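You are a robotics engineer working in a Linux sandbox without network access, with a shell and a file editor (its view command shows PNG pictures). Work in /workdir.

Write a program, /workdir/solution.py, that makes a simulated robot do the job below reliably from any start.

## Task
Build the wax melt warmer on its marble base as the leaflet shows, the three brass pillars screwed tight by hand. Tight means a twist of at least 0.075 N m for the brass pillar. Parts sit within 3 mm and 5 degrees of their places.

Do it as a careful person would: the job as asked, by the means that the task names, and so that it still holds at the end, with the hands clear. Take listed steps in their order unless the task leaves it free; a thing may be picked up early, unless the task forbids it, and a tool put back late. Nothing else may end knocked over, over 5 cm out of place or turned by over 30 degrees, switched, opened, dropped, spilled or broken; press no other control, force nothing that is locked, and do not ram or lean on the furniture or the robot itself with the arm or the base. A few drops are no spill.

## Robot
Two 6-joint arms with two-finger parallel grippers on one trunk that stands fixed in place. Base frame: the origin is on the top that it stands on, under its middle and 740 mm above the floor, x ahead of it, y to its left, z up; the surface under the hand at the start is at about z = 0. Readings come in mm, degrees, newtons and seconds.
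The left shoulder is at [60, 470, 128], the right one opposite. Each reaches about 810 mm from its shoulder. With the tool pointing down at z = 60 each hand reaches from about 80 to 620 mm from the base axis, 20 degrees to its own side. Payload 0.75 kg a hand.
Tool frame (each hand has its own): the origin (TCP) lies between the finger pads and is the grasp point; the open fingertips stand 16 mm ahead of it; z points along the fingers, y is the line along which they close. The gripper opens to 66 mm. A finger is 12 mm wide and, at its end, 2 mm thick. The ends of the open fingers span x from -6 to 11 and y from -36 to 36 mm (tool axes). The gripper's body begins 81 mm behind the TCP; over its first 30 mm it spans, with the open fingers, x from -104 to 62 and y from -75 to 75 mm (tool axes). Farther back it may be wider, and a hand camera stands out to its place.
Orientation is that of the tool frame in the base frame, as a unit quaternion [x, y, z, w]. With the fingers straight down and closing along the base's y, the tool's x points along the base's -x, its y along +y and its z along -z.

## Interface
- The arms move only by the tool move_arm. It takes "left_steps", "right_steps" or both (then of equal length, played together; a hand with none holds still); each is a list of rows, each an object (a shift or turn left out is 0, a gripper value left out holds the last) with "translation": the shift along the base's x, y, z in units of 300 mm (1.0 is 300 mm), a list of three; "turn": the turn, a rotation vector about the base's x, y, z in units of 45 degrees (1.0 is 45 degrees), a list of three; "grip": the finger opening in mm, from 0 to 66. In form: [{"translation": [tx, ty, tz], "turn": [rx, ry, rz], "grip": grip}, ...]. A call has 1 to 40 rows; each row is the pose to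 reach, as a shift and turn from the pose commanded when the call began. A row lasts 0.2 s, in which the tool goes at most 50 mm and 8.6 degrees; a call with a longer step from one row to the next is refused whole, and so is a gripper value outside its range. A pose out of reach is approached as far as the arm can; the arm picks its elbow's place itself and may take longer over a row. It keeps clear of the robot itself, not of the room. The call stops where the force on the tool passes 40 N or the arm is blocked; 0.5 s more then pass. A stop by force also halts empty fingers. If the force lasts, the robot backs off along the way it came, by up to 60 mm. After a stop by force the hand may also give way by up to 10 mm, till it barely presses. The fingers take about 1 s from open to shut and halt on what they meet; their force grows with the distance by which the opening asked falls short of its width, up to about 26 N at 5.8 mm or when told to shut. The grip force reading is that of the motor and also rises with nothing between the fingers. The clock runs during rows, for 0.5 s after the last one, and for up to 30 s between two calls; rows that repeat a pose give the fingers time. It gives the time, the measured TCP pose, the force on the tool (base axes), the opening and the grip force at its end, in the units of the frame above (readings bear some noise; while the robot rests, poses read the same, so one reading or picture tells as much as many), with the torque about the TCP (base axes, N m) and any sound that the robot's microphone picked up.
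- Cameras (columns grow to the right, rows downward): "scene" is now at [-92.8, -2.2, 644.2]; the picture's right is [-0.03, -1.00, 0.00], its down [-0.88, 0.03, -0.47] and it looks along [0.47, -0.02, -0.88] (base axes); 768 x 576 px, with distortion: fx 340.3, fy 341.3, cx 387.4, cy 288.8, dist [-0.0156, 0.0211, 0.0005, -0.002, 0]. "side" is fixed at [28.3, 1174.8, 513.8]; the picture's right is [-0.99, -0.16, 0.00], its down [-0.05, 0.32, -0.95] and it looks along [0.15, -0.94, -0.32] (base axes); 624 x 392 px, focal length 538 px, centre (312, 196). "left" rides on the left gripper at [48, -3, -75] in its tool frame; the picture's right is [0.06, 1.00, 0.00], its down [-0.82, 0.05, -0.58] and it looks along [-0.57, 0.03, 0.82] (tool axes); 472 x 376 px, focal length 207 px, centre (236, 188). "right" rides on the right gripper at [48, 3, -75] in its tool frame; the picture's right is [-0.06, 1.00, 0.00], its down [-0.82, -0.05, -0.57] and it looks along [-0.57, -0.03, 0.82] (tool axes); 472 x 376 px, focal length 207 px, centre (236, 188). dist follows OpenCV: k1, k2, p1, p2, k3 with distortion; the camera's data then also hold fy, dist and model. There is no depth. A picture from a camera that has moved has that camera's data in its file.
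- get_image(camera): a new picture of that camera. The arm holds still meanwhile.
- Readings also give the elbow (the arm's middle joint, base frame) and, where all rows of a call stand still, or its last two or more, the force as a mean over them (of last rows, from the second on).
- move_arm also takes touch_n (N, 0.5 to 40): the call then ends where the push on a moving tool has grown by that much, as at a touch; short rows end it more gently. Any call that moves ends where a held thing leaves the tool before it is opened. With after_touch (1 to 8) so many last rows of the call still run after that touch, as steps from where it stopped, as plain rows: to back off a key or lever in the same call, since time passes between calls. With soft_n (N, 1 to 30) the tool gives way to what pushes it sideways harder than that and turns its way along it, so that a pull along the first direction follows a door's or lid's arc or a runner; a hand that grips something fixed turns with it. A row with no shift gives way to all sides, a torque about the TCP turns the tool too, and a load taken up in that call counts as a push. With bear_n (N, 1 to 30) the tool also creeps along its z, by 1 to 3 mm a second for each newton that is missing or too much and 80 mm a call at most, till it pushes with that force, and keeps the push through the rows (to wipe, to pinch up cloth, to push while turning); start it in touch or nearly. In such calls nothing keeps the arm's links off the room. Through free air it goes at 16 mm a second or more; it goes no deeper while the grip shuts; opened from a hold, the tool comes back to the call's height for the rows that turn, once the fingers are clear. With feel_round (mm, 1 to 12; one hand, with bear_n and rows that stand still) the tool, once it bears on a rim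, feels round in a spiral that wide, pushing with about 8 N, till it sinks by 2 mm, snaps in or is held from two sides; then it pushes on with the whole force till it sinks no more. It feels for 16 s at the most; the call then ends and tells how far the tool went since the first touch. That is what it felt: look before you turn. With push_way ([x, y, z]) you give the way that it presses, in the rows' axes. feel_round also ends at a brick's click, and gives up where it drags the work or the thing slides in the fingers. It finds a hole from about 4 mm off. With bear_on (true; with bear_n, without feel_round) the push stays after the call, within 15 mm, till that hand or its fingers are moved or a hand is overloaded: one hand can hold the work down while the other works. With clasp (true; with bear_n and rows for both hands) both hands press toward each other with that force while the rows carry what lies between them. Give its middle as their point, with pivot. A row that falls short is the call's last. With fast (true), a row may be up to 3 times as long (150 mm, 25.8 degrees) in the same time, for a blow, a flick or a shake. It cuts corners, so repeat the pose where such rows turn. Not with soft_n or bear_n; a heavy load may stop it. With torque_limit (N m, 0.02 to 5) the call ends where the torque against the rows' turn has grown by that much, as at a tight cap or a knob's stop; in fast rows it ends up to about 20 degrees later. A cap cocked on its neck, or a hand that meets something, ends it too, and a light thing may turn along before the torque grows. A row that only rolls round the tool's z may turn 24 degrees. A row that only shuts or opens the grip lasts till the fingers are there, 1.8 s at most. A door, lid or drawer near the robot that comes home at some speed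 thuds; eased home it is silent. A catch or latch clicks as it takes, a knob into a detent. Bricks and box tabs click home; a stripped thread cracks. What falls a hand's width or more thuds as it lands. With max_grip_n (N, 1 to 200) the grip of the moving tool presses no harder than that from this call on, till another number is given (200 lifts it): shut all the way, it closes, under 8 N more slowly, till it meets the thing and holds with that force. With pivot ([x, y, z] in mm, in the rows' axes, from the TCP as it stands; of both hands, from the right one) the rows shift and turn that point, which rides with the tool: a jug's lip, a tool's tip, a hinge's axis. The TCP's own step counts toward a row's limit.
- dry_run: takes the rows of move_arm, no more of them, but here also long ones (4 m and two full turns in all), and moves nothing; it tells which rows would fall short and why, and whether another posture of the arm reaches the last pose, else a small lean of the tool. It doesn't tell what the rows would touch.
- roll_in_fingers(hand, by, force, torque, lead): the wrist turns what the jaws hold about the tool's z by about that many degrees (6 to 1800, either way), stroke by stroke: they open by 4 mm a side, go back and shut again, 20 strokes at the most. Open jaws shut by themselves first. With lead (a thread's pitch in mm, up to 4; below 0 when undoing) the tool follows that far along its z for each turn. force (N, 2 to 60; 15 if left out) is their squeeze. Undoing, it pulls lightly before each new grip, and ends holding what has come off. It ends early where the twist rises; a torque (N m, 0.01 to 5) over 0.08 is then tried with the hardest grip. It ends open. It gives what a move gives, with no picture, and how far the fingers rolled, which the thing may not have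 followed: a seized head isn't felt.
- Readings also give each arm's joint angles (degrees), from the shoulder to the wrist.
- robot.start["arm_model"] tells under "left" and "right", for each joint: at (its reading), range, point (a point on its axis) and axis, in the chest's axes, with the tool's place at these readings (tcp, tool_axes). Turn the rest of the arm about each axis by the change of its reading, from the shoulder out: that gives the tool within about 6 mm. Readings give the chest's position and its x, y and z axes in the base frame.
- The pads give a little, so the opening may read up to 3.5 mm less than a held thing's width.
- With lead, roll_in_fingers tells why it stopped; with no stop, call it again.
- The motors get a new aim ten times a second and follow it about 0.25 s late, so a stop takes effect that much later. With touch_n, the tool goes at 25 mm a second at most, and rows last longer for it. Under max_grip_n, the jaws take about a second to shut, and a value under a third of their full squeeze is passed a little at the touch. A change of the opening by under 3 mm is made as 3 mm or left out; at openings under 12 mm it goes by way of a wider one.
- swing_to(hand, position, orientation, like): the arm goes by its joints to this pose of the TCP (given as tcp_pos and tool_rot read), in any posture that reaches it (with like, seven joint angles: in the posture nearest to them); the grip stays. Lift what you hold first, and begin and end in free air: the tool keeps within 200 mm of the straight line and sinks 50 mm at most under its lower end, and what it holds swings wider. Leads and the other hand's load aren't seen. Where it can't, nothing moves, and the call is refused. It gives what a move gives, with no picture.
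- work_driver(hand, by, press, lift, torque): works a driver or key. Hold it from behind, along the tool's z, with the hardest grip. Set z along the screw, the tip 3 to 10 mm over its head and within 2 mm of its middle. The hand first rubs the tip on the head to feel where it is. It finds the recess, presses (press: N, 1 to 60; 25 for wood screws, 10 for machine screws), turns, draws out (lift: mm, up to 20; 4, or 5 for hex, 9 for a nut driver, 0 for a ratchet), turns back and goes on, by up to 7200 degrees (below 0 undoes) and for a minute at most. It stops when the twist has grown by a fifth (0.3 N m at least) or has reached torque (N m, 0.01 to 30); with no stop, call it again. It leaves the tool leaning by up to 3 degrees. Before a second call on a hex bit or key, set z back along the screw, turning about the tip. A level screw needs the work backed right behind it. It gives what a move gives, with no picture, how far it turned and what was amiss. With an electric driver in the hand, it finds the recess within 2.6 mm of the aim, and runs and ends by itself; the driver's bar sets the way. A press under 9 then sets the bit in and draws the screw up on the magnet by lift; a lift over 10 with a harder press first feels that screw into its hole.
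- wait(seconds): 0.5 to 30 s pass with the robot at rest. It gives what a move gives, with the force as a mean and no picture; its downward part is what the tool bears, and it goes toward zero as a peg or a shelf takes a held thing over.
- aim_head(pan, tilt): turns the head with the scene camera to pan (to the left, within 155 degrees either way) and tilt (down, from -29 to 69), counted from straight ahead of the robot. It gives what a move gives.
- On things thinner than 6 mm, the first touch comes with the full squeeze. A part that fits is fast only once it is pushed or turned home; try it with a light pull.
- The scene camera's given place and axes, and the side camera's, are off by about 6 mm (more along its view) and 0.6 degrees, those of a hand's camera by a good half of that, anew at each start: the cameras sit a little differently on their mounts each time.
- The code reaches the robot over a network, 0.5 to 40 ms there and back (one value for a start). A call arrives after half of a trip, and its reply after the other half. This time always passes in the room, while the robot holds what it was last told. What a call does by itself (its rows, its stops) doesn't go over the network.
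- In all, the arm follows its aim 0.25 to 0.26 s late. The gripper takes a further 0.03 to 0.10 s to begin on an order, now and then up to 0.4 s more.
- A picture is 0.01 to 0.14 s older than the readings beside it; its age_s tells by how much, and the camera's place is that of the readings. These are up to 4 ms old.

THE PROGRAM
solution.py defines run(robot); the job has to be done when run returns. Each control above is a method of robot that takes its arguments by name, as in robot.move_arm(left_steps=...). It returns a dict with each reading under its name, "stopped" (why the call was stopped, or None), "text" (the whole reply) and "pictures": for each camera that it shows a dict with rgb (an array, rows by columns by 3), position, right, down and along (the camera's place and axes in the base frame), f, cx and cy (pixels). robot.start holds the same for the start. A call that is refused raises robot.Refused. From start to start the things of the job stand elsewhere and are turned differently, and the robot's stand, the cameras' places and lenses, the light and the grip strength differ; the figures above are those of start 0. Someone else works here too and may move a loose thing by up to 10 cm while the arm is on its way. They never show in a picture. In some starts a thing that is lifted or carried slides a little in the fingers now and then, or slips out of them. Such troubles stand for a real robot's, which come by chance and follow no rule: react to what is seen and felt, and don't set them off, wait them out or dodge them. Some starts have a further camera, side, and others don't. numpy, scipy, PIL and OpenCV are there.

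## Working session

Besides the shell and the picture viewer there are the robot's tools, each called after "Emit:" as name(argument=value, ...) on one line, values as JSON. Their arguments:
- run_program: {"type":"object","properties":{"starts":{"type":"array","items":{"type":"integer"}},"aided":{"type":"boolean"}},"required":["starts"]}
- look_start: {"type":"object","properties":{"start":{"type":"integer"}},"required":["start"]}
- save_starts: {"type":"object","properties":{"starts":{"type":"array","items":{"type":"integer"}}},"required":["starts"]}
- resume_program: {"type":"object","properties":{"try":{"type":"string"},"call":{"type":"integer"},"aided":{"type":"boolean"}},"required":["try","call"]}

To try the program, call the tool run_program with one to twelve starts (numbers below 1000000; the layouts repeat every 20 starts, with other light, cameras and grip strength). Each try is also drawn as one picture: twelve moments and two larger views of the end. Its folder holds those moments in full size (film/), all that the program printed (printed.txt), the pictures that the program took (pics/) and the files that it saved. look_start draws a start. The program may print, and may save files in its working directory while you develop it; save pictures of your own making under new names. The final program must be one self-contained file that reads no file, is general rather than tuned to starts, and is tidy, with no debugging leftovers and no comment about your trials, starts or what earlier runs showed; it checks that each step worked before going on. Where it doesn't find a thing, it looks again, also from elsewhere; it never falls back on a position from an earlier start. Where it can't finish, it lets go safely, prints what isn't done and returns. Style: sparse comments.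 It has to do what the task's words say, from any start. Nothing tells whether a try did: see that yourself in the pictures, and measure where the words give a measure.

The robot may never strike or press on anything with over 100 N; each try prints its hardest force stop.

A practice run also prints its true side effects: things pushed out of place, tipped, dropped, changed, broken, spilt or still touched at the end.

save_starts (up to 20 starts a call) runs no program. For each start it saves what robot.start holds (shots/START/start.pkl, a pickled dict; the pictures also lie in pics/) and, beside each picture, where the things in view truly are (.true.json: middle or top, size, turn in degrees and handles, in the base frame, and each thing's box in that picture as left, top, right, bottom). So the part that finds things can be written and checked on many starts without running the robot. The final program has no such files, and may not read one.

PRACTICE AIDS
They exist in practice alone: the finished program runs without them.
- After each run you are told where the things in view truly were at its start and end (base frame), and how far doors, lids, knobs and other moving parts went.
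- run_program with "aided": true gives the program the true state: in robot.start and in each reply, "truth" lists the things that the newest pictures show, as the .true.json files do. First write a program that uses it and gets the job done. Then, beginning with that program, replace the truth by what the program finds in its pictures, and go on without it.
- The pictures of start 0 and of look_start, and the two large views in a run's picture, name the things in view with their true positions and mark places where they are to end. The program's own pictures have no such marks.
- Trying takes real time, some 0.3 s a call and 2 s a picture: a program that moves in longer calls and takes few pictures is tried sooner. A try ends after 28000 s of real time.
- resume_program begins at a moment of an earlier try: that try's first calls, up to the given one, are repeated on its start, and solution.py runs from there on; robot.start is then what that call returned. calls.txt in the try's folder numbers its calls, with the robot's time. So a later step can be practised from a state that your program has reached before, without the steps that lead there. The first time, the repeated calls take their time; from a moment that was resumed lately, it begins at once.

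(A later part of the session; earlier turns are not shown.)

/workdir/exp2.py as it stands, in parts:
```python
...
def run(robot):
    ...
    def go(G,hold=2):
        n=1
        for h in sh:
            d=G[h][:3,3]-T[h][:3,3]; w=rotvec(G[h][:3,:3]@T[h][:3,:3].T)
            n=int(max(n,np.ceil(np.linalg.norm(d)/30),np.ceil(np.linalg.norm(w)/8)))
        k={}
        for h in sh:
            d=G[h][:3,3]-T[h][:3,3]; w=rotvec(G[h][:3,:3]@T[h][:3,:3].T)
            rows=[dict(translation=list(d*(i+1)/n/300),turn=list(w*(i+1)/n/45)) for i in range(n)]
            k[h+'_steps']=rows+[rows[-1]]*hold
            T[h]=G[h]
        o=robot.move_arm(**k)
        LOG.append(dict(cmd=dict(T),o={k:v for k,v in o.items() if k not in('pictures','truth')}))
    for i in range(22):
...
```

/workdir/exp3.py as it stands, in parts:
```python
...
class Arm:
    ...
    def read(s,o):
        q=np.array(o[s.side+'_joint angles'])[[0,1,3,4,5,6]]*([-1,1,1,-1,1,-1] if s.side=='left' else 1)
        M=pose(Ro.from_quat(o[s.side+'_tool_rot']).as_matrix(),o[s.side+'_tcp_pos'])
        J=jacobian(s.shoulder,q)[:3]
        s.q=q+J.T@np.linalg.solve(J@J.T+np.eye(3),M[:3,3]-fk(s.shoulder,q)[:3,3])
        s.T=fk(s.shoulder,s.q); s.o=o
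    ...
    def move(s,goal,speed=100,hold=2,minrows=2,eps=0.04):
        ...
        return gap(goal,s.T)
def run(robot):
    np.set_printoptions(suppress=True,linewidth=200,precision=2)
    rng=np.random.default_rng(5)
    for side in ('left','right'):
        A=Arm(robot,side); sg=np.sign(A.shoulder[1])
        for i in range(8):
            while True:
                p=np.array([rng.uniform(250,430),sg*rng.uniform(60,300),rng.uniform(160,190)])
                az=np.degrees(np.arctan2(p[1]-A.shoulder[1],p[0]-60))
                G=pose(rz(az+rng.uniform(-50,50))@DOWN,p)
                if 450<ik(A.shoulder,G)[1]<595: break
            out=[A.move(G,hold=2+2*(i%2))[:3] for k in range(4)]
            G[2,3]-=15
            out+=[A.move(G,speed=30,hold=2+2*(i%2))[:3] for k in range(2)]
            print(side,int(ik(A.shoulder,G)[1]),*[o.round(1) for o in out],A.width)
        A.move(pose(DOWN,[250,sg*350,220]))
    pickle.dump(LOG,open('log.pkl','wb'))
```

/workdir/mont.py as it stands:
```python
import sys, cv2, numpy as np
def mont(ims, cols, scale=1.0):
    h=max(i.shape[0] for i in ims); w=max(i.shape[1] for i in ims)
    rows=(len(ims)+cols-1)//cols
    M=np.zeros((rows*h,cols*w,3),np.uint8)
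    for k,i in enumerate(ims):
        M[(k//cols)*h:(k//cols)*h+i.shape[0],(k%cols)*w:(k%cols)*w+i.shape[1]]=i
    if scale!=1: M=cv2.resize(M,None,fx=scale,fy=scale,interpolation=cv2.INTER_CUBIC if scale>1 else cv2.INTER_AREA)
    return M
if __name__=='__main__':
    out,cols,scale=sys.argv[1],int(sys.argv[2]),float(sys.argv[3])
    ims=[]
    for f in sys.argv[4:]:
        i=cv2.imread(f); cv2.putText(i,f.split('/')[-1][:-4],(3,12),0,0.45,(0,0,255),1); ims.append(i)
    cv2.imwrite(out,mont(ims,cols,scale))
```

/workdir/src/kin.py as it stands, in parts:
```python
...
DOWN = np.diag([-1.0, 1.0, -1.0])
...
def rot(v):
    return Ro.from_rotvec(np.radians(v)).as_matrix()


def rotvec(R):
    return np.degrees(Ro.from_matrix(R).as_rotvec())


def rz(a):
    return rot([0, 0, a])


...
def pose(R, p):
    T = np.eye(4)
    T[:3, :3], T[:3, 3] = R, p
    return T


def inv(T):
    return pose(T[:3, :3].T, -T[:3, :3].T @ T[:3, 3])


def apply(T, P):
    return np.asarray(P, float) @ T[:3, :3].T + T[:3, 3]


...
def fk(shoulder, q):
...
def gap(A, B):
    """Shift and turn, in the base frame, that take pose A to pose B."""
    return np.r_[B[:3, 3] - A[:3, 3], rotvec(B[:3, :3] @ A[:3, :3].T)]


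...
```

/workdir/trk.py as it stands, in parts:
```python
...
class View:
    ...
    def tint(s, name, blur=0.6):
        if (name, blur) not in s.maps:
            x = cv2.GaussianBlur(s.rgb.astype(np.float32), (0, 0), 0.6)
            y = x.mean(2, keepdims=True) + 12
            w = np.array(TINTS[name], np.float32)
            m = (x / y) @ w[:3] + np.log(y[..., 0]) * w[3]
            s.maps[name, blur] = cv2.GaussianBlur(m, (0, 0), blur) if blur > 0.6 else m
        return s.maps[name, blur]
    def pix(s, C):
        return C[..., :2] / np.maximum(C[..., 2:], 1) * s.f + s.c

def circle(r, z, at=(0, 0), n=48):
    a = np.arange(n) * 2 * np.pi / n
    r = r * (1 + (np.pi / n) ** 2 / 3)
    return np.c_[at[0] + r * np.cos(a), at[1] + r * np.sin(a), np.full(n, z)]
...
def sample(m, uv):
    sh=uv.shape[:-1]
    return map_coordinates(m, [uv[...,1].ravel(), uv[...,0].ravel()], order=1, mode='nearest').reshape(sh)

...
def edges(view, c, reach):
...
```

Emit:
run_program(starts=[1], aided=true)

```text
start 1: the program ran to its end; ended at 193 s after 98 calls; force stops 0; side effects: none; picture: runs/005_start1/film.png
truly, at the start (base frame, mm): marble warmer base middle [342.0, 120.0, 15.0], turned -88.0 degrees; teal tealight holder middle [336.0, 390.0, 13.0], turned -98.0 degrees; red night light middle [228.0, 211.0, 11.0], turned 175.0 degrees; amber pane middle [306.0, 280.0, 48.0], turned -95.0 degrees; amber pane middle [356.0, 275.0, 48.0], turned -95.0 degrees; amber pane middle [406.0, 271.0, 48.0], turned -95.0 degrees; black top plate middle [402.0, -145.0, 9.0], turned 56.0 degrees; white melt dish middle [484.0, 114.0, 11.0], turned 124.0 degrees; purple wax melt middle [489.0, 210.0, 10.0], turned -167.0 degrees; brass pillar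 middle [376.0, 8.0, 59.0], turned -98.0 degrees; brass pillar middle [425.0, 1.0, 59.0], turned -98.0 degrees; brass pillar middle [475.0, -6.0, 59.0], turned -98.0 degrees; pillar block middle [425.0, 1.0, 11.0], turned -98.0 degrees; pane stand middle [356.0, 275.0, 12.0], turned -95.0 degrees; medium mould tube middle [373.0, -280.0, 40.0], turned -90.0 degrees; wide mould tube middle [278.0, -280.0, 31.0], turned -90.0 degrees
truly, at the end (base frame, mm): marble warmer base middle [342.0, 120.0, 15.0], turned -88.0 degrees; teal tealight holder middle [336.0, 390.0, 13.0], turned -98.0 degrees; red night light middle [228.0, 211.0, 11.0], turned 175.0 degrees; amber pane middle [306.0, 280.0, 48.0], turned -95.0 degrees; amber pane middle [356.0, 275.0, 48.0], turned -95.0 degrees; amber pane middle [406.0, 271.0, 48.0], turned -95.0 degrees; black top plate middle [402.0, -145.0, 9.0], turned 56.0 degrees; white melt dish middle [484.0, 114.0, 11.0], turned 124.0 degrees; purple wax melt middle [489.0, 210.0, 10.0], turned -167.0 degrees; brass pillar middle [376.0, 8.0, 59.0], turned -98.0 degrees; brass pillar middle [425.0, 1.0, 59.0], turned -98.0 degrees; brass pillar middle [475.0, -6.0, 59.0], turned -98.0 degrees; wide mould tube middle [278.0, -280.0, 31.0], turned -90.0 degrees; yellow mould foot middle [278.0, -370.0, 10.0], turned -90.0 degrees; medium mould tube middle [373.0, -280.0, 40.0], turned -90.0 degrees; red mould foot middle [373.0, -370.0, 10.0], turned -90.0 degrees
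left 461 [-1.  -0.6 -2.3] [ 2.2 -0.7  1.7] [ 0.   0.4 -1.1] [-0.7  1.6 -0.9] [-1.   0.7  0.5] [-0.5  0.5 -1.9] [0.3  1.04 0.61 0.19 0.35 0.17]
left 457 [-0.  -0.9 -1.6] [ 0.4 -0.4 -0.3] [0.5 0.8 1. ] [-0.9  0.4 -1.1] [0.1 0.5 0.8] [ 0.6  0.8 -1.2] [0.27 1.03 0.48 0.29 0.35 0.2 ]
left 511 [ 0.9 -1.  -0.9] [-0.9 -0.7 -0.1] [-0.2  0.7  1.7] [-0.4 -1.4 -1.3] [-0.8 -0.6 -1.6] [-0.5  0.4 -0.9] [0.28 1.05 0.58 0.3  0.37 0.26]
left 584 [ 9.3 15.4  1.1] [10.8  6.7  0.2] [8.1 5.4 2.5] [6.1 4.9 5. ] [ 5.9  4.7 20.3] [ 5.8  4.7 20.5] [0.28 1.11 0.75 0.3  0.37 0.34]
left 470 [ 72.4 -95.9  20.7] [-34.  -30.6  -6.4] [-1.1 -3.   1.1] [-0.8  1.5  0.4] [ 0.8 -0.   0.1] [-0.2  0.3 -1.5] [0.35 0.97 0.53 0.26 0.26 0.24]
left 522 [ 0.8 -0.9 -0.8] [-0.2 -0.3  0.6] [0.5 0.  0.4] [-0.8  0.3 -1.5] [-0.   0.7  1.3] [-0.1  0.5 -0.5] [0.28 1.04 0.62 0.23 0.31 0.3 ]
left 498 [ 0.7 -2.7  1.2] [ 0.8 -0.4  0.5] [-0.7  1.   0. ] [-0.6  1.1 -0.1] [-0.4  1.  -1.4] [ 0.3 -2.2  1.8] [0.33 1.17 0.5  0.21 0.55 0.26]
left 515 [-0.8  0.8 -1.9] [-0.8 -0.9  2.7] [ 1.3 -0.1 -1.3] [-1.1 -0.2 -0.1] [ 2.1 -0.7  0.7] [-1.5  1.4 -1.2] [0.33 1.01 0.5  0.2  0.57 0.3 ]
right 486 [-0.7 -1.8 -4.1] [-0.6  2.3 -0.1] [-0.6 -0.1  0.8] [ 0.7 -1.2 -0.1] [ 1.2 -1.1  3.9] [ 0.3 -0.2 -0.2] [0.3  1.11 0.86 0.13 0.17 0.36]
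right 543 [ 0.4  2.2 -0.3] [-0.2 -1.8 -0.3] [-1.4  0.2 -0.4] [0.8 0.5 0.5] [ 0.4 -1.3  1.8] [ 0.2 -1.5 -2.9] [0.17 1.16 0.8  0.13 0.12 0.55]
right 499 [-0.7  0.7  0.9] [1.4 0.8 1.2] [ 0.  -0.6  0.3] [-0.2 -0.6  0.2] [ 0.2 -0.4 -0.9] [ 0.1 -0.6 -0.6] [0.22 1.27 0.97 0.22 0.26 0.61]
right 443 [-0.6  0.3  1.5] [ 0.8 -0.6 -2.9] [ 1.  -0.6  2.2] [-0.9  0.4  0.4] [-0.8  0.9  0.1] [ 0.7 -0.4 -0.2] [0.28 1.13 0.78 0.21 0.22 0.3 ]
right 545 [ 0.8 -0.4 -0.9] [-0.5  0.7  0.2] [-0.8  0.5  0.3] [-0.4  1.2 -0.2] [ 0.4 -0.7  0.4] [-0.7  1.7 -4.1] [0.27 0.97 0.69 0.15 0.2  0.39]
right 552 [-0.2  0.4  2.6] [ 0.6 -0.3 -0.5] [ 0.3 -0.5 -0.6] [ 0.6  0.4 -0.8] [0.5 0.5 1.5] [-0.7 -0.8 -2.1] [0.27 0.99 0.42 0.15 0.07 0.39]
right 460 [ 0.2 -0.1  2. ] [-1.2  1.3  1.4] [ 0.2 -0.6 -0.9] [-0.7 -0.6 -0.2] [0.6 0.4 1.4] [0.1 0.5 0. ] [0.17 1.04 0.55 0.15 0.06 0.38]
right 442 [-1.5  0.9  0.4] [ 0.6 -1.1  0.6] [ 0.3 -1.3 -1.1] [ 0.6 -0.1  0.9] [ 1.4 -0.6  1. ] [-0.1  0.1 -0.9] [0.2  1.04 0.67 0.26 0.12 0.52]
```

```bash
cd /workdir; python3 -c "
import pickle,numpy as np
np.set_printoptions(suppress=True,linewidth=200,precision=2)
L=pickle.load(open('runs/005_start1/log.pkl','rb'))
for e in L[49:49+24]:
    print(e['dq'],' did',e['dq']-e['short']*np.sign(e['dq']),e['turned'].astype(int))
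"
```

```text
[-10.77 -17.78  42.08  -0.1  -25.18 -68.49]  did [-11.05 -17.47  42.42  -0.49 -25.04 -68.5 ] [0 0 0 1 0 0]
[ 0.29 -0.31 -0.34 -0.38 -0.14  0.  ]  did [ 0.65 -0.17 -0.53 -0.58 -0.24  0.  ] [1 0 1 1 0 0]
[-0.36 -0.14  0.19  0.2   0.1   0.11]  did [-0.37 -0.17  0.07  0.31  0.36  0.  ] [1 0 1 1 1 1]
[ 0.    0.    0.12 -0.12 -0.27  0.11]  did [ 0.    0.    0.54 -0.01 -0.74  0.1 ] [0 0 0 1 1 0]
[ 0.21  0.71  1.85 -0.07 -2.22  0.  ]  did [ 0.01  0.35  1.61 -0.1  -2.02  0.  ] [1 1 0 0 0 0]
[ 0.22  0.36  0.24  0.   -0.21  0.  ]  did [ 0.17  0.4   0.21  0.   -0.2   0.  ] [0 0 0 0 0 0]
[  3.84  12.6  -23.47   0.    10.85 -15.79]  did [  3.98  13.03 -24.13   0.    11.06 -15.9 ] [0 0 1 0 1 1]
[-0.14 -0.43  0.66  0.   -0.2   0.11]  did [-0.3  -0.65  1.06  0.   -0.21  0.  ] [1 1 1 0 1 1]
[ 0.16  0.21 -0.41 -0.09  0.    0.11]  did [ 0.3   0.01  0.01 -0.1   0.    0.2 ] [1 1 1 0 0 0]
[-0.14  0.21 -0.42  0.    0.21 -0.09]  did [-0.17  0.42 -0.86  0.    0.44  0.  ] [1 0 0 0 1 1]
[ 0.   -0.2   3.29  0.   -3.09 -0.06]  did [ 0.   -0.37  3.23  0.   -2.84 -0.2 ] [0 1 1 0 1 0]
[ 0.14  0.17  0.06  0.   -0.25  0.11]  did [ 0.    0.01  0.87  0.   -0.83  0.  ] [1 1 0 0 0 1]
[-14.63 -12.23  13.19   0.    -1.03  64.61]  did [-14.04 -11.94  12.59   0.    -1.83  65.2 ] [1 1 0 0 1 0]
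[-0.59 -0.29  0.59  1.02 -0.79 -0.59]  did [-0.56 -0.07  0.04  0.92 -0.59 -0.6 ] [0 0 0 1 1 1]
[ 0.   -0.22  0.56  0.1  -0.21  0.  ]  did [ 0.   -0.4   0.76  0.02 -0.38  0.  ] [0 0 0 0 0 0]
[ 0.    0.18 -0.2   0.08  0.17  0.  ]  did [ 0.    0.02 -0.02  0.25  0.07  0.  ] [0 1 1 0 1 0]
[ 0.12  0.4   2.33 -0.15 -2.66  0.11]  did [-0.02  0.59  2.22  0.04 -2.48  0.  ] [1 0 1 1 1 1]
[ 0.15 -0.19  0.11 -0.21 -0.19  0.11]  did [ 0.17 -0.02 -0.03 -0.41  0.09  0.4 ] [0 1 0 0 0 0]
[  0.27 -11.4   15.06   0.18  -3.97 -40.33]  did [ -0.04 -11.59  15.03   1.03  -3.88 -41.  ] [0 0 0 1 0 1]
[ 0.34  0.2   0.   -0.82 -0.09  0.67]  did [ 0.19  0.57  0.   -0.81 -0.22  0.9 ] [0 1 0 1 0 1]
[ 0.15 -0.37 -0.09  0.    0.13 -0.23]  did [ 0.15 -0.48 -0.37  0.    0.31 -0.6 ] [0 1 1 0 1 1]
[ 0.    0.11  0.28  0.31 -0.18  0.37]  did [ 0.    0.02  0.33  0.11 -0.1   0.7 ] [0 1 1 1 1 1]
[-0.21  0.63  2.17  0.17 -2.83 -0.29]  did [-0.1   0.71  2.06  0.3  -2.62 -0.1 ] [1 0 0 0 0 1]
[-0.13 -0.08  0.11 -0.11 -0.21 -0.23]  did [-0.13 -0.15  0.25 -0.31 -0.51 -0.5 ] [0 1 0 1 0 0]
```

```bash
cd /workdir; python3 - <<'E'
s=open('exp3.py').read()
s=s[:s.index('def run(robot)')]+'''
def run(robot):
    np.set_printoptions(suppress=True,linewidth=250,precision=2)
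    A=Arm(robot,'left')
    G=pose(rz(-45)@DOWN,[380,170,170]); A.move(G); A.move(G)
    def jstep(dq,hold=2,n=1):
        g=gap(A.T,fk(A.shoulder,A.q+dq)); q0=A.q
        rows=[dict(translation=list(g[:3]/300*(i+1)/n),turn=list(g[3:]/45*(i+1)/n)) for i in range(n)]
        A.read(robot.move_arm(left_steps=rows+rows[-1:]*hold))
        return A.q-q0
    for j,sg in ((0,1),(2,1),(4,1),(1,-1)):
        e=np.eye(6)[j]*sg
        jstep(e*(3 if j==1 else 1),n=3)
        for st,n in ((.03,14),(.1,8),(.3,5)):
            r=np.array([jstep(e*st) for k in range(n)])
            print(j,st,r[:,j]*sg,'others',abs(np.delete(r,j,1)).max(0))
        A.move(G)
'''
open('exp4.py','w').write(s)
E
cat src/kin.py exp4.py > solution.py
```

```text
(no output)
```

Emit:
run_program(starts=[0], aided=true)

```text
start 0: the program ran to its end; ended at 138 s after 118 calls; force stops 0; side effects: none; picture: runs/006_start0/film.png
truly, at the start (base frame, mm): marble warmer base middle [308.0, -23.0, 15.0], turned -100.0 degrees; teal tealight holder middle [176.0, 288.0, 13.0], turned 151.0 degrees; red night light middle [179.0, -16.0, 11.0], turned -87.0 degrees; amber pane middle [302.0, 141.0, 48.0], turned -72.0 degrees; amber pane middle [350.0, 157.0, 48.0], turned -72.0 degrees; amber pane middle [397.0, 173.0, 48.0], turned -72.0 degrees; black top plate middle [121.0, -243.0, 9.0], turned -70.0 degrees; white melt dish middle [482.0, -301.0, 11.0], turned -11.0 degrees; purple wax melt middle [301.0, 278.0, 10.0], turned 155.0 degrees; brass pillar middle [286.0, -165.0, 59.0], turned -84.0 degrees; brass pillar middle [336.0, -159.0, 59.0], turned -84.0 degrees; brass pillar middle [386.0, -154.0, 59.0], turned -84.0 degrees; pane stand middle [350.0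, 157.0, 12.0], turned -72.0 degrees; warmer leaflet middle [578.0, 63.0, 133.0], turned -94.0 degrees; pillar block middle [336.0, -159.0, 11.0], turned -84.0 degrees; medium mould tube middle [323.0, -430.0, 40.0], turned -90.0 degrees
truly, at the end (base frame, mm): marble warmer base middle [308.0, -23.0, 15.0], turned -100.0 degrees; teal tealight holder middle [176.0, 288.0, 13.0], turned 151.0 degrees; red night light middle [179.0, -16.0, 11.0], turned -87.0 degrees; amber pane middle [302.0, 141.0, 48.0], turned -72.0 degrees; amber pane middle [350.0, 157.0, 48.0], turned -72.0 degrees; amber pane middle [397.0, 173.0, 48.0], turned -72.0 degrees; black top plate middle [121.0, -243.0, 9.0], turned -70.0 degrees; white melt dish middle [482.0, -301.0, 11.0], turned -11.0 degrees; purple wax melt middle [301.0, 278.0, 10.0], turned 155.0 degrees; brass pillar middle [286.0, -165.0, 59.0], turned -84.0 degrees; brass pillar middle [336.0, -159.0, 59.0], turned -84.0 degrees; brass pillar middle [386.0, -154.0, 59.0], turned -84.0 degrees; pane stand middle [350.0, 157.0, 12.0], turned -72.0 degrees; warmer leaflet middle [578.0, 63.0, 133.0], turned -94.0 degrees; pillar block middle [336.0, -159.0, 11.0], turned -84.0 degrees; medium mould tube middle [323.0, -430.0, 40.0], turned -90.0 degrees
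0 0.03 [ 0.04  0.01  0.04  0.07  0.01  0.    0.17  0.03 -0.02  0.02  0.1   0.01 -0.02  0.15] others [0.05 0.04 0.09 0.05 0.1 ]
0 0.1 [ 0.03  0.17 -0.    0.16  0.12  0.1   0.24  0.06] others [0.04 0.08 0.09 0.03 0.1 ]
0 0.3 [0.3  0.4  0.13 0.34 0.3 ] others [0.05 0.1  0.1  0.19 0.  ]
2 0.03 [ 0.14  0.03  0.03  0.04 -0.01  0.08  0.21  0.03  0.15  0.07  0.02  0.14  0.07  0.02] others [0.03 0.08 0.03 0.15 0.1 ]
2 0.1 [0.04 0.07 0.02 0.01 0.01 0.02 0.31 0.06] others [0.03 0.03 0.19 0.4  0.1 ]
2 0.3 [0.26 0.13 0.49 0.41 0.13] others [0.03 0.04 0.2  0.2  0.  ]
4 0.03 [ 0.12  0.46 -0.01  0.06 -0.03  0.05  0.01 -0.02 -0.02  0.01 -0.01 -0.02  0.02 -0.01] others [0.05 0.09 0.15 0.08 0.  ]
4 0.1 [-0.04  0.24  0.01 -0.    0.01  0.69 -0.   -0.03] others [0.05 0.06 0.04 0.1  0.1 ]
4 0.3 [ 0.61 -0.01  0.5   0.    0.28] others [0.02 0.04 0.08 0.01 0.  ]
1 0.03 [0.09 0.03 0.05 0.05 0.01 0.04 0.02 0.04 0.03 0.04 0.03 0.01 0.02 0.02] others [0.06 0.11 0.04 0.1  0.1 ]
1 0.1 [0.03 0.05 0.06 0.05 0.01 0.27 0.04 0.04] others [0.03 0.08 0.09 0.23 0.  ]
1 0.3 [0.29 0.58 0.05 0.27 0.42] others [0.03 0.12 0.09 0.19 0.  ]
```

```bash
cd /workdir; python3 - <<'E'
s=open('exp3.py').read()
s=s[:s.index('def run(robot)')]+'''
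def run(robot):
    np.set_printoptions(suppress=True,linewidth=250,precision=2)
    A=Arm(robot,'left'); rng=np.random.default_rng(1)
    Rr=Arm(robot,'right'); Rr.move(pose(DOWN,[250,-350,250]))
    G=pose(rz(-45)@DOWN,[400,130,170]); A.move(G); A.move(G)
    c=A.q.copy(); c00=c.copy()
    def seq(cs,hold=2):
        nonlocal c
        rows=[]
        for x in cs:
            g=gap(fk(A.shoulder,c),fk(A.shoulder,x)); rows.append(dict(translation=list(g[:3]/300),turn=list(g[3:]/45)))
        A.read(robot.move_arm(left_steps=rows+rows[-1:]*hold)); c=cs[-1]
        return A.q-c
    for amp,prof in (([.8,0,0,0,1.5,0],[1,1,0]),([.8,0,0,0,1.5,0],[1,1,.5,0]),([1.2,0,0,0,2.5,0],[1,1,.66,.33,0]),([0,0,0,1.2,1.2,1.2],[1,1,0]),([0,0,2,0,0,0],[1,1,.5,0]),([.8,3.5,2,1.2,1.5,1.2],[.5,1,1,.3,0])):
        amp=np.array(amp); out=[]; P=[]
        for k in range(11):
            t=c00+(amp>0)*rng.normal(size=6)*.15
            out.append(seq([t-amp*a for a in prof])); P.append(gap(fk(A.shoulder,t),A.T)[:3]@rz(-45))
        out=np.array(out)[1:]
        print(amp,prof,'sd',out.std(0),'mean',out.mean(0),'mm',np.std(P[1:],axis=0))
'''
open('exp4.py','w').write(s)
E
cat src/kin.py exp4.py > solution.py
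```

```text
(no output)
```

Emit:
run_program(starts=[0,2], aided=true)

```text
start 0: the program ran to its end; ended at 121 s after 69 calls; force stops 0; side effects: none; picture: runs/007_start0/film.png
truly, at the start (base frame, mm): marble warmer base middle [308.0, -23.0, 15.0], turned -100.0 degrees; teal tealight holder middle [176.0, 288.0, 13.0], turned 151.0 degrees; red night light middle [179.0, -16.0, 11.0], turned -87.0 degrees; amber pane middle [302.0, 141.0, 48.0], turned -72.0 degrees; amber pane middle [350.0, 157.0, 48.0], turned -72.0 degrees; amber pane middle [397.0, 173.0, 48.0], turned -72.0 degrees; black top plate middle [121.0, -243.0, 9.0], turned -70.0 degrees; white melt dish middle [482.0, -301.0, 11.0], turned -11.0 degrees; purple wax melt middle [301.0, 278.0, 10.0], turned 155.0 degrees; brass pillar middle [286.0, -165.0, 59.0], turned -84.0 degrees; brass pillar middle [336.0, -159.0, 59.0], turned -84.0 degrees; brass pillar middle [386.0, -154.0, 59.0], turned -84.0 degrees; pane stand middle [350.0, 157.0, 12.0], turned -72.0 degrees; warmer leaflet middle [578.0, 63.0, 133.0], turned -94.0 degrees; pillar block middle [336.0, -159.0, 11.0], turned -84.0 degrees; medium mould tube middle [323.0, -430.0, 40.0], turned -90.0 degrees
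truly, at the end (base frame, mm): marble warmer base middle [308.0, -23.0, 15.0], turned -100.0 degrees; teal tealight holder middle [176.0, 288.0, 13.0], turned 151.0 degrees; red night light middle [179.0, -16.0, 11.0], turned -87.0 degrees; amber pane middle [302.0, 141.0, 48.0], turned -72.0 degrees; amber pane middle [350.0, 157.0, 48.0], turned -72.0 degrees; amber pane middle [397.0, 173.0, 48.0], turned -72.0 degrees; black top plate middle [121.0, -243.0, 9.0], turned -70.0 degrees; white melt dish middle [482.0, -301.0, 11.0], turned -11.0 degrees; purple wax melt middle [301.0, 278.0, 10.0], turned 155.0 degrees; brass pillar middle [286.0, -165.0, 59.0], turned -84.0 degrees; brass pillar middle [336.0, -159.0, 59.0], turned -84.0 degrees; brass pillar middle [386.0, -154.0, 59.0], turned -84.0 degrees; pane stand middle [350.0, 157.0, 12.0], turned -72.0 degrees; warmer leaflet middle [578.0, 63.0, 133.0], turned -94.0 degrees; wide mould tube middle [228.0, -430.0, 31.0], turned -90.0 degrees; medium mould tube middle [323.0, -430.0, 40.0], turned -90.0 degrees
[0.8 0.  0.  0.  1.5 0. ] [1, 1, 0] sd [0.06 0.14 0.09 0.07 0.11 0.04] mean [-0.42 -0.67  0.52  0.24 -0.7   0.32] mm [0.36 0.39 1.15]
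[0.8 0.  0.  0.  1.5 0. ] [1, 1, 0.5, 0] sd [0.07 0.09 0.09 0.01 0.12 0.05] mean [-0.35 -1.08  0.59  0.21 -0.79  0.34] mm [0.37 0.56 1.16]
[1.2 0.  0.  0.  2.5 0. ] [1, 1, 0.66, 0.33, 0] sd [0.07 0.07 0.03 0.05 0.24 0.06] mean [-0.36 -1.36  0.55  0.17 -0.69  0.33] mm [0.84 0.61 0.46]
[0.  0.  0.  1.2 1.2 1.2] [1, 1, 0] sd [0.02 0.04 0.1  0.09 0.19 0.13] mean [-0.2  -1.51  0.51  0.01 -0.69  0.01] mm [0.6  0.41 0.28]
[0 0 2 0 0 0] [1, 1, 0.5, 0] sd [0.01 0.03 0.32 0.   0.16 0.  ] mean [-0.22 -1.6   0.16  0.19 -0.52  0.2 ] mm [0.61 0.07 1.52]
[0.8 3.5 2.  1.2 1.5 1.2] [0.5, 1, 1, 0.3, 0] sd [0.06 0.15 0.25 0.1  0.12 0.16] mean [-0.34 -2.54  0.08  0.01 -0.58  0.19] mm [0.73 0.45 0.87]

start 2: the program ran to its end; ended at 121 s after 69 calls; force stops 0; side effects: none; picture: runs/007_start2/film.png
truly, at the start (base frame, mm): marble warmer base middle [360.0, -58.0, 15.0], turned -178.0 degrees; teal tealight holder middle [195.0, 305.0, 13.0], turned -130.0 degrees; red night light middle [417.0, 195.0, 11.0], turned -94.0 degrees; amber pane middle [235.0, 109.0, 48.0], turned -101.0 degrees; amber pane middle [284.0, 99.0, 48.0], turned -101.0 degrees; amber pane middle [333.0, 90.0, 48.0], turned -101.0 degrees; black top plate middle [291.0, -355.0, 9.0], turned -83.0 degrees; white melt dish middle [459.0, -275.0, 11.0], turned 163.0 degrees; purple wax melt middle [467.0, 287.0, 10.0], turned 132.0 degrees; brass pillar middle [284.0, -172.0, 59.0], turned -96.0 degrees; brass pillar middle [333.0, -177.0, 59.0], turned -96.0 degrees; brass pillar middle [383.0, -182.0, 59.0], turned -96.0 degrees; pane stand middle [284.0, 99.0, 12.0], turned -101.0 degrees; medium mould tube middle [373.0, -480.0, 40.0], turned -90.0 degrees; slim mould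 tube middle [468.0, -480.0, 50.0], turned -90.0 degrees; wide mould tube middle [278.0, -480.0, 31.0], turned -90.0 degrees
truly, at the end (base frame, mm): marble warmer base middle [360.0, -58.0, 15.0], turned -178.0 degrees; teal tealight holder middle [195.0, 305.0, 13.0], turned -130.0 degrees; red night light middle [417.0, 195.0, 11.0], turned -94.0 degrees; amber pane middle [235.0, 109.0, 48.0], turned -101.0 degrees; amber pane middle [284.0, 99.0, 48.0], turned -101.0 degrees; amber pane middle [333.0, 90.0, 48.0], turned -101.0 degrees; black top plate middle [291.0, -355.0, 9.0], turned -83.0 degrees; white melt dish middle [459.0, -275.0, 11.0], turned 163.0 degrees; purple wax melt middle [467.0, 287.0, 10.0], turned 132.0 degrees; brass pillar middle [284.0, -172.0, 59.0], turned -96.0 degrees; brass pillar middle [333.0, -177.0, 59.0], turned -96.0 degrees; brass pillar middle [383.0, -182.0, 59.0], turned -96.0 degrees; pane stand middle [284.0, 99.0, 12.0], turned -101.0 degrees; wide mould tube middle [278.0, -480.0, 31.0], turned -90.0 degrees; warmer leaflet middle [615.0, -2.0, 133.0], turned -93.0 degrees; medium mould tube middle [373.0, -480.0, 40.0], turned -90.0 degrees
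[0.8 0.  0.  0.  1.5 0. ] [1, 1, 0] sd [0.06 0.11 0.03 0.07 0.21 0.04] mean [-0.36 -0.46  0.42  0.01 -0.67 -0.12] mm [0.75 0.42 0.87]
[0.8 0.  0.  0.  1.5 0. ] [1, 1, 0.5, 0] sd [0.05 0.08 0.06 0.05 0.14 0.05] mean [-0.37 -0.86  0.4   0.03 -0.47 -0.17] mm [0.48 0.29 0.94]
[1.2 0.  0.  0.  2.5 0. ] [1, 1, 0.66, 0.33, 0] sd [0.05 0.05 0.03 0.05 0.21 0.07] mean [-0.37 -1.1   0.42  0.03 -0.63 -0.12] mm [0.75 0.4  0.28]
[0.  0.  0.  1.2 1.2 1.2] [1, 1, 0] sd [0.01 0.02 0.05 0.11 0.13 0.11] mean [-0.18 -1.26  0.38 -0.21 -0.39 -0.3 ] mm [0.42 0.34 0.41]
[0 0 2 0 0 0] [1, 1, 0.5, 0] sd [0.02 0.01 0.1  0.05 0.11 0.  ] mean [-0.18 -1.32 -0.09  0.02 -0.29 -0.2 ] mm [0.37 0.1  0.59]
[0.8 3.5 2.  1.2 1.5 1.2] [0.5, 1, 1, 0.3, 0] sd [0.08 0.14 0.18 0.08 0.14 0.16] mean [-0.3  -2.34 -0.08 -0.13 -0.35 -0.25] mm [0.32 0.44 0.46]
```

```bash
cd /workdir; python3 -c "
from mont import *
import pickle
L=pickle.load(open('runs/003_start0/log.pkl','rb'))
P=[e for e in L if 'pic' in e]
ims=[]
for k in (29,43,44,46):
    i=P[k]['pic']['rgb'][...,::-1]; print(P[k]['o']['right_opening'])
    i=(255*(i/255.)**.7).astype(np.uint8)
    i=cv2.resize(i[130:],None,fx=2,fy=2,interpolation=cv2.INTER_CUBIC)
    for x in range(0,472,50): cv2.line(i,(x*2,0),(x*2,8),(0,0,255)); cv2.putText(i,str(x),(x*2+2,18),0,.4,(0,0,255))
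    for y in range(150,376,25): cv2.line(i,(0,(y-130)*2),(8,(y-130)*2),(0,0,255)); cv2.putText(i,str(y),(10,(y-130)*2+4),0,.4,(0,0,255))
    ims.append(i)
cv2.imwrite('v/a.png',mont(ims,2))
print([e['o']['left_opening'] for e in P[19:24]],[e['o']['right_opening'] for e in P[43:48]])
"
```

```text
66.0
40.0
20.0
0.0
[40.0, 20.0, 10.0, 0.0, 66.0] [40.0, 20.0, 10.0, 0.0, 65.5]
```

View /workdir/v/a.png

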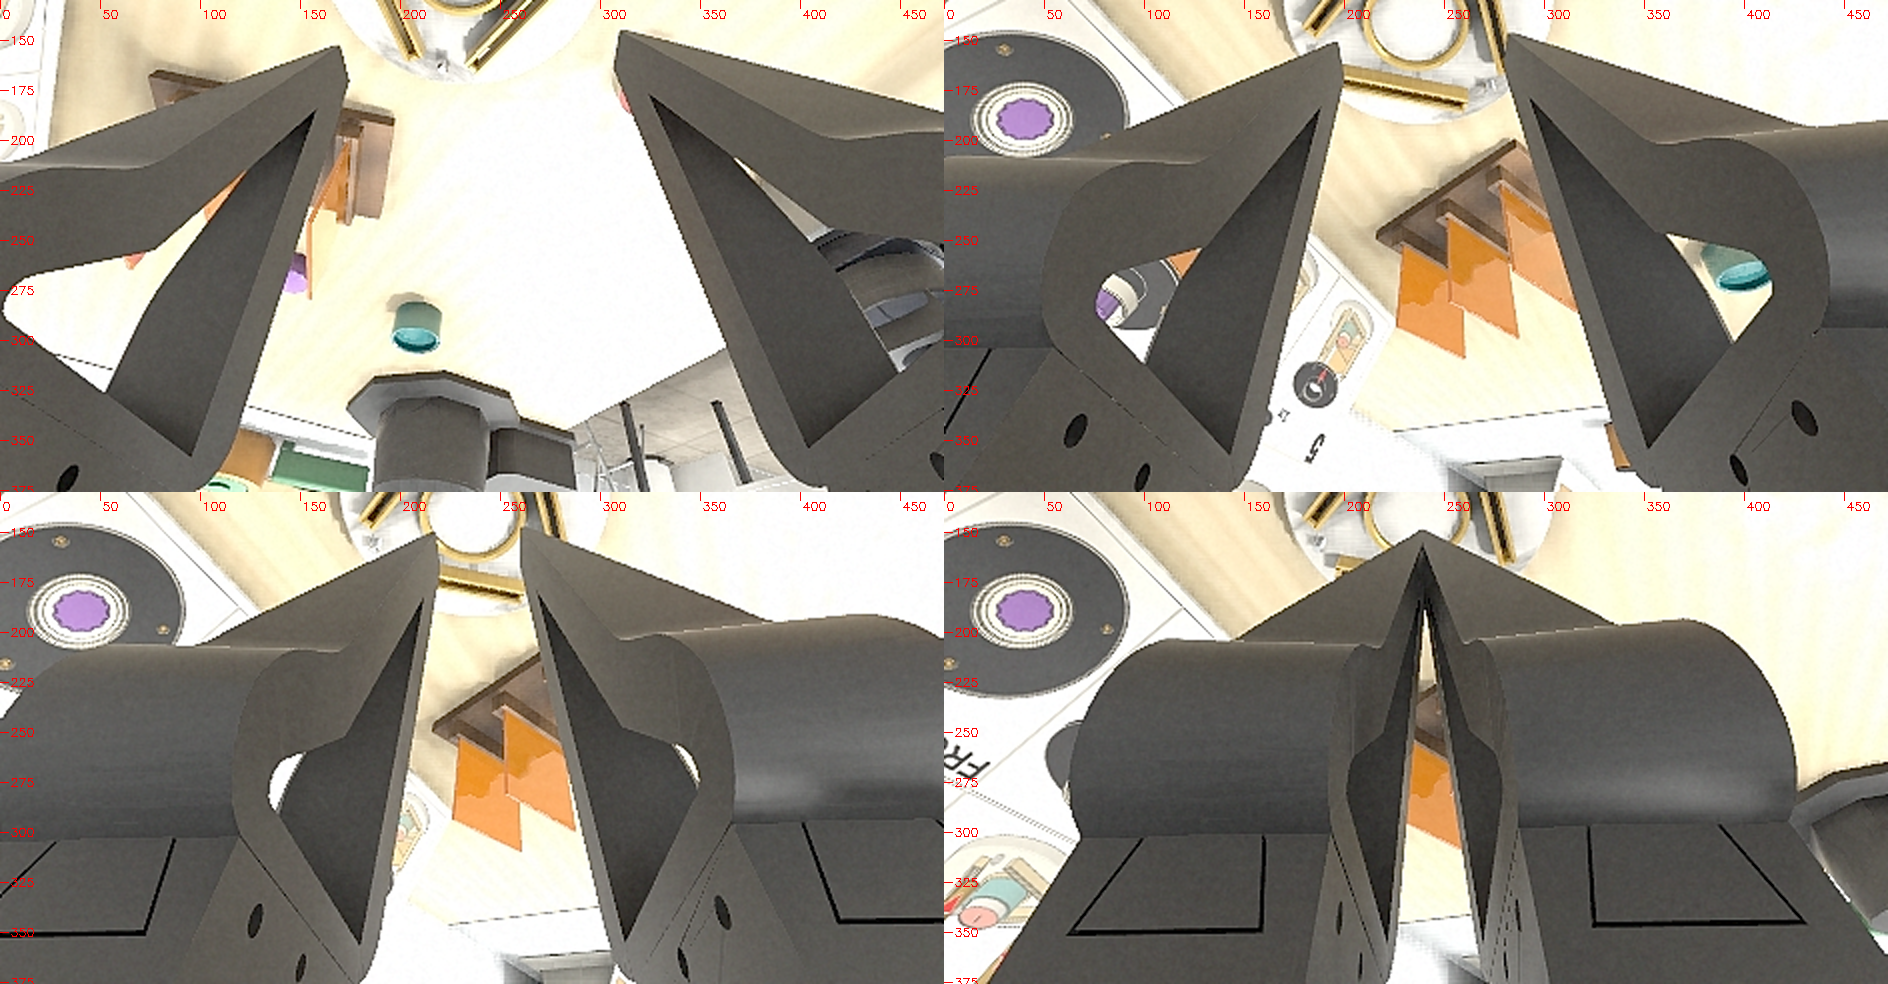

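```bash
cd /workdir; cat > geo_fing.py <<'E'
from trk import *
import pickle
from mont import mont
from scipy.optimize import least_squares
np.set_printoptions(suppress=True,linewidth=200,precision=2)
def mount(pic,o,h):
    v=View(pic); return inv(pose(Ro.from_quat(o[h+'_tool_rot']).as_matrix(),o[h+'_tcp_pos']))@v.T
D=[]
for s in range(20):
    st=pickle.load(open(f'shots/{s}/start.pkl','rb'))
    for h in ('left','right'): D.append(dict(cam=(s,h),v=View(st['pictures'][h]),g=st[h+'_opening'],X=mount(st['pictures'][h],st,h)))
L=pickle.load(open('runs/003_start0/log.pkl','rb')); P=[e for e in L if 'pic' in e]
for k in (5,19,20,21,29,43,44,45):
    e=P[k]; D.append(dict(cam=(0,e['h']),v=View(e['pic']),g=e['o'][e['h']+'_opening'],X=mount(e['pic'],e['o'],e['h'])))
X0={}
for h in ('left','right'):
    X=np.mean([d['X'] for d in D if d['cam'][1]==h],0); X[:3,:3]=Ro.from_matrix(X[:3,:3]).as_matrix(); X0[h]=X
    print(h,X[:3,3],rotvec(X[:3,:3]),np.std([d['X'][:3,3] for d in D if d['cam'][1]==h],0))
# E A B D
F=np.array([[20,22,-30],[6.5,0,14],[-1.5,0,15],[-12,1.5,-45.]])
def pts(F,g):
    out=[]
    for sg in (1,-1):
        Q=(F+[0,g/2,0])*[1,sg,1]
        for i,(a,b,n) in enumerate(((0.25,.97,24),(.25,.75,4),(.03,.95,30))):
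            t=np.linspace(a,b,n)[:,None]
            out.append((Q[i]*(1-t)+Q[i+1]*t,Q[i+1]-Q[i],sg))
    return out
def proj(d,F,x):
    C=inv(X0[d['cam'][1]]@pose(rot(x[3:]),x[:3]))
    U=[];N=[]
    for p,dv,sg in pts(F,d['g']):
        u=d['v'].pix(apply(C,p)); t=u[-1]-u[0]; t/=np.linalg.norm(t)
        U.append(u); N.append(np.tile([-t[1]*sg,t[0]*sg],(len(u),1)))
    return np.vstack(U),np.vstack(N)
M={d['cam']:np.zeros(6) for d in D}
if __name__=='__main__':
  for d in D:
    # coarse
    best=(-1e9,)
    m=d['v'].tint('black',2.5)
    if d['g']<60 : continue
    for dx in np.arange(-8,9,1.):
      for dy in np.arange(-8,9,1.):
        for dz in np.arange(-8,9,2.):
          if abs(dx)+abs(dy)+abs(dz)>14: continue
          x=np.array([dx,dy,dz,0,0,0])
          if 'base' not in d:
              C=inv(X0[d['cam'][1]]); d['base']=np.vstack([apply(C,p) for p,_,_ in pts(F,d['g'])]); d['N']=proj(d,F,np.zeros(6))[1]
          u=d['v'].pix(d['base']-x[:3]); n=d['N']
          sc=np.clip(sample(m,u-n*3)-sample(m,u+n*3),-.2,.4).sum()
          if sc>best[0]: best=(sc,x)
    M[d['cam']]=best[1]
  for reach in (8,8,6,5,4,3,2,2,1.5):
    for d in D:
        u,n=proj(d,F,M[d['cam']]); off,st=edges(d['v'],dict(uv=u,n=n,tint='black'),reach)
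        ok=(u[:,0]>4)&(u[:,0]<468)&(u[:,1]<345)&(st>.08)
        if d['g']<60: 
            for k in (0,58): ok[k:k+24]&=u[k:k+24,1]<188
        d['obs']=(u+n*off[:,None],n,ok)
    cams=list(M)
    def res1(d,F,x):
        t,n,ok=d['obs']; return (((proj(d,F,x)[0]-t)*n).sum(1))[ok]
    H=np.zeros((12+6*len(cams),)*2); g=np.zeros(len(H)); H[:12,:12]+=np.eye(12)*.01; R=[]
    for d in D:
        x=M[d['cam']]; r=res1(d,F,x); R.append(r)
        J=np.array([(res1(d,F+e.reshape(4,3)*.01,x)-r)/.01 for e in np.eye(12)]+[(res1(d,F,x+e*.01)-r)/.01 for e in np.eye(6)]).T
        w=1/(1+(r/(.3*reach))**2)**2
        k=cams.index(d['cam']); ix=np.r_[0:12,12+6*k:18+6*k]
        H[np.ix_(ix,ix)]+=J.T@(J*w[:,None]); g[ix]+=J.T@(w*r)
    for k,c in enumerate(cams):
        W=1/np.array([3,3,3,.3,.3,.3])**2*.3; ix=np.arange(12+6*k,18+6*k); H[ix,ix]+=W; g[ix]+=W*M[c]
    dx=-np.linalg.solve(H,g); F=F+dx[:12].reshape(4,3)
    for k,c in enumerate(cams): M[c]=M[c]+dx[12+6*k:18+6*k]
    print(reach,np.median(abs(np.concatenate(R))).round(3),F.ravel())
  Mm=np.array([np.r_[X0[c[1]][:3,:3]@M[c][:3],M[c][3:]] for c in M]); print('mean',Mm.mean(0),'sd',Mm.std(0)); print(Mm[:2],M[0,'left'],M[0,'right'])
  print([np.median(abs(r)).round(2).item() for r in R])
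  ims=[]
  for k in (0,7,21,41,46,47):
    d=D[k]; im=cv2.resize(d['v'].rgb[...,::-1],None,fx=1.3,fy=1.3)
    for u in proj(d,F,M[d['cam']])[0]: cv2.circle(im,tuple(((u+.5)*1.3-.5).round().astype(int).tolist()),1,(0,0,255),-1)
    ims.append(im[160:])
  cv2.imwrite('v/a.png',mont(ims,3))
E
time python3 geo_fing.py
```

```text
left [ 47.75  -2.9  -75.21] [-28.08 -26.47  83.62] [0.3  0.33 0.14]
right [ 48.01   3.11 -75.19] [-26.84 -28.56  90.19] [0.34 0.24 0.15]
8 1.411 [ 19.73  16.57 -32.77   7.12   0.54  15.6   -1.57  -0.04  14.01 -18.32   3.7  -43.84]
8 0.302 [ 18.03  20.29 -31.88   7.53   0.63  15.89  -1.63  -0.05  13.88 -21.11   5.11 -42.92]
6 0.119 [ 17.4   21.39 -31.46   7.66   0.61  15.8   -1.61  -0.08  13.84 -21.9    5.54 -42.59]
5 0.089 [ 17.24  21.6  -31.31   7.73   0.58  15.7   -1.59  -0.09  13.82 -22.09   5.64 -42.5 ]
4 0.081 [ 17.17  21.69 -31.21   7.76   0.57  15.67  -1.59  -0.09  13.82 -22.13   5.67 -42.46]
3 0.079 [ 17.13  21.71 -31.14   7.77   0.58  15.67  -1.59  -0.09  13.83 -22.14   5.67 -42.45]
2 0.077 [ 17.11  21.72 -31.1    7.75   0.6   15.72  -1.6   -0.08  13.85 -22.13   5.67 -42.44]
2 0.076 [ 17.1   21.71 -31.06   7.73   0.62  15.76  -1.61  -0.08  13.86 -22.12   5.67 -42.43]
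1.5 0.075 [ 17.09  21.69 -31.04   7.7    0.66  15.85  -1.62  -0.07  13.88 -22.1    5.66 -42.42]
mean [ 0.   -0.16 -0.   -0.01  0.    0.04] sd [3.01 1.77 2.71 0.18 0.27 0.2 ]
[[-1.64 -1.51 -0.56 -0.2   0.39 -0.09]
 [ 1.5  -1.44 -1.18 -0.25 -0.26 -0.22]] [-1.61  1.59  0.43 -0.2   0.39 -0.09] [-1.53 -0.47 -1.77 -0.25 -0.26 -0.22]
[0.1, 0.07, 0.07, 0.1, 0.1, 0.04, 0.05, 0.08, 0.08, 0.06, 0.08, 0.06, 0.06, 0.07, 0.05, 0.07, 0.06, 0.09, 0.07, 0.07, 0.11, 0.11, 0.09, 0.09, 0.08, 0.06, 0.07, 0.06, 0.06, 0.09, 0.06, 0.09, 0.08, 0.07, 0.07, 0.07, 0.07, 0.07, 0.07, 0.07, 0.08, 0.1, 0.14, 0.16, 0.06, 0.07, 0.12, 0.13]
real	0m9.648s
user	0m9.190s
sys	0m0.505s
```

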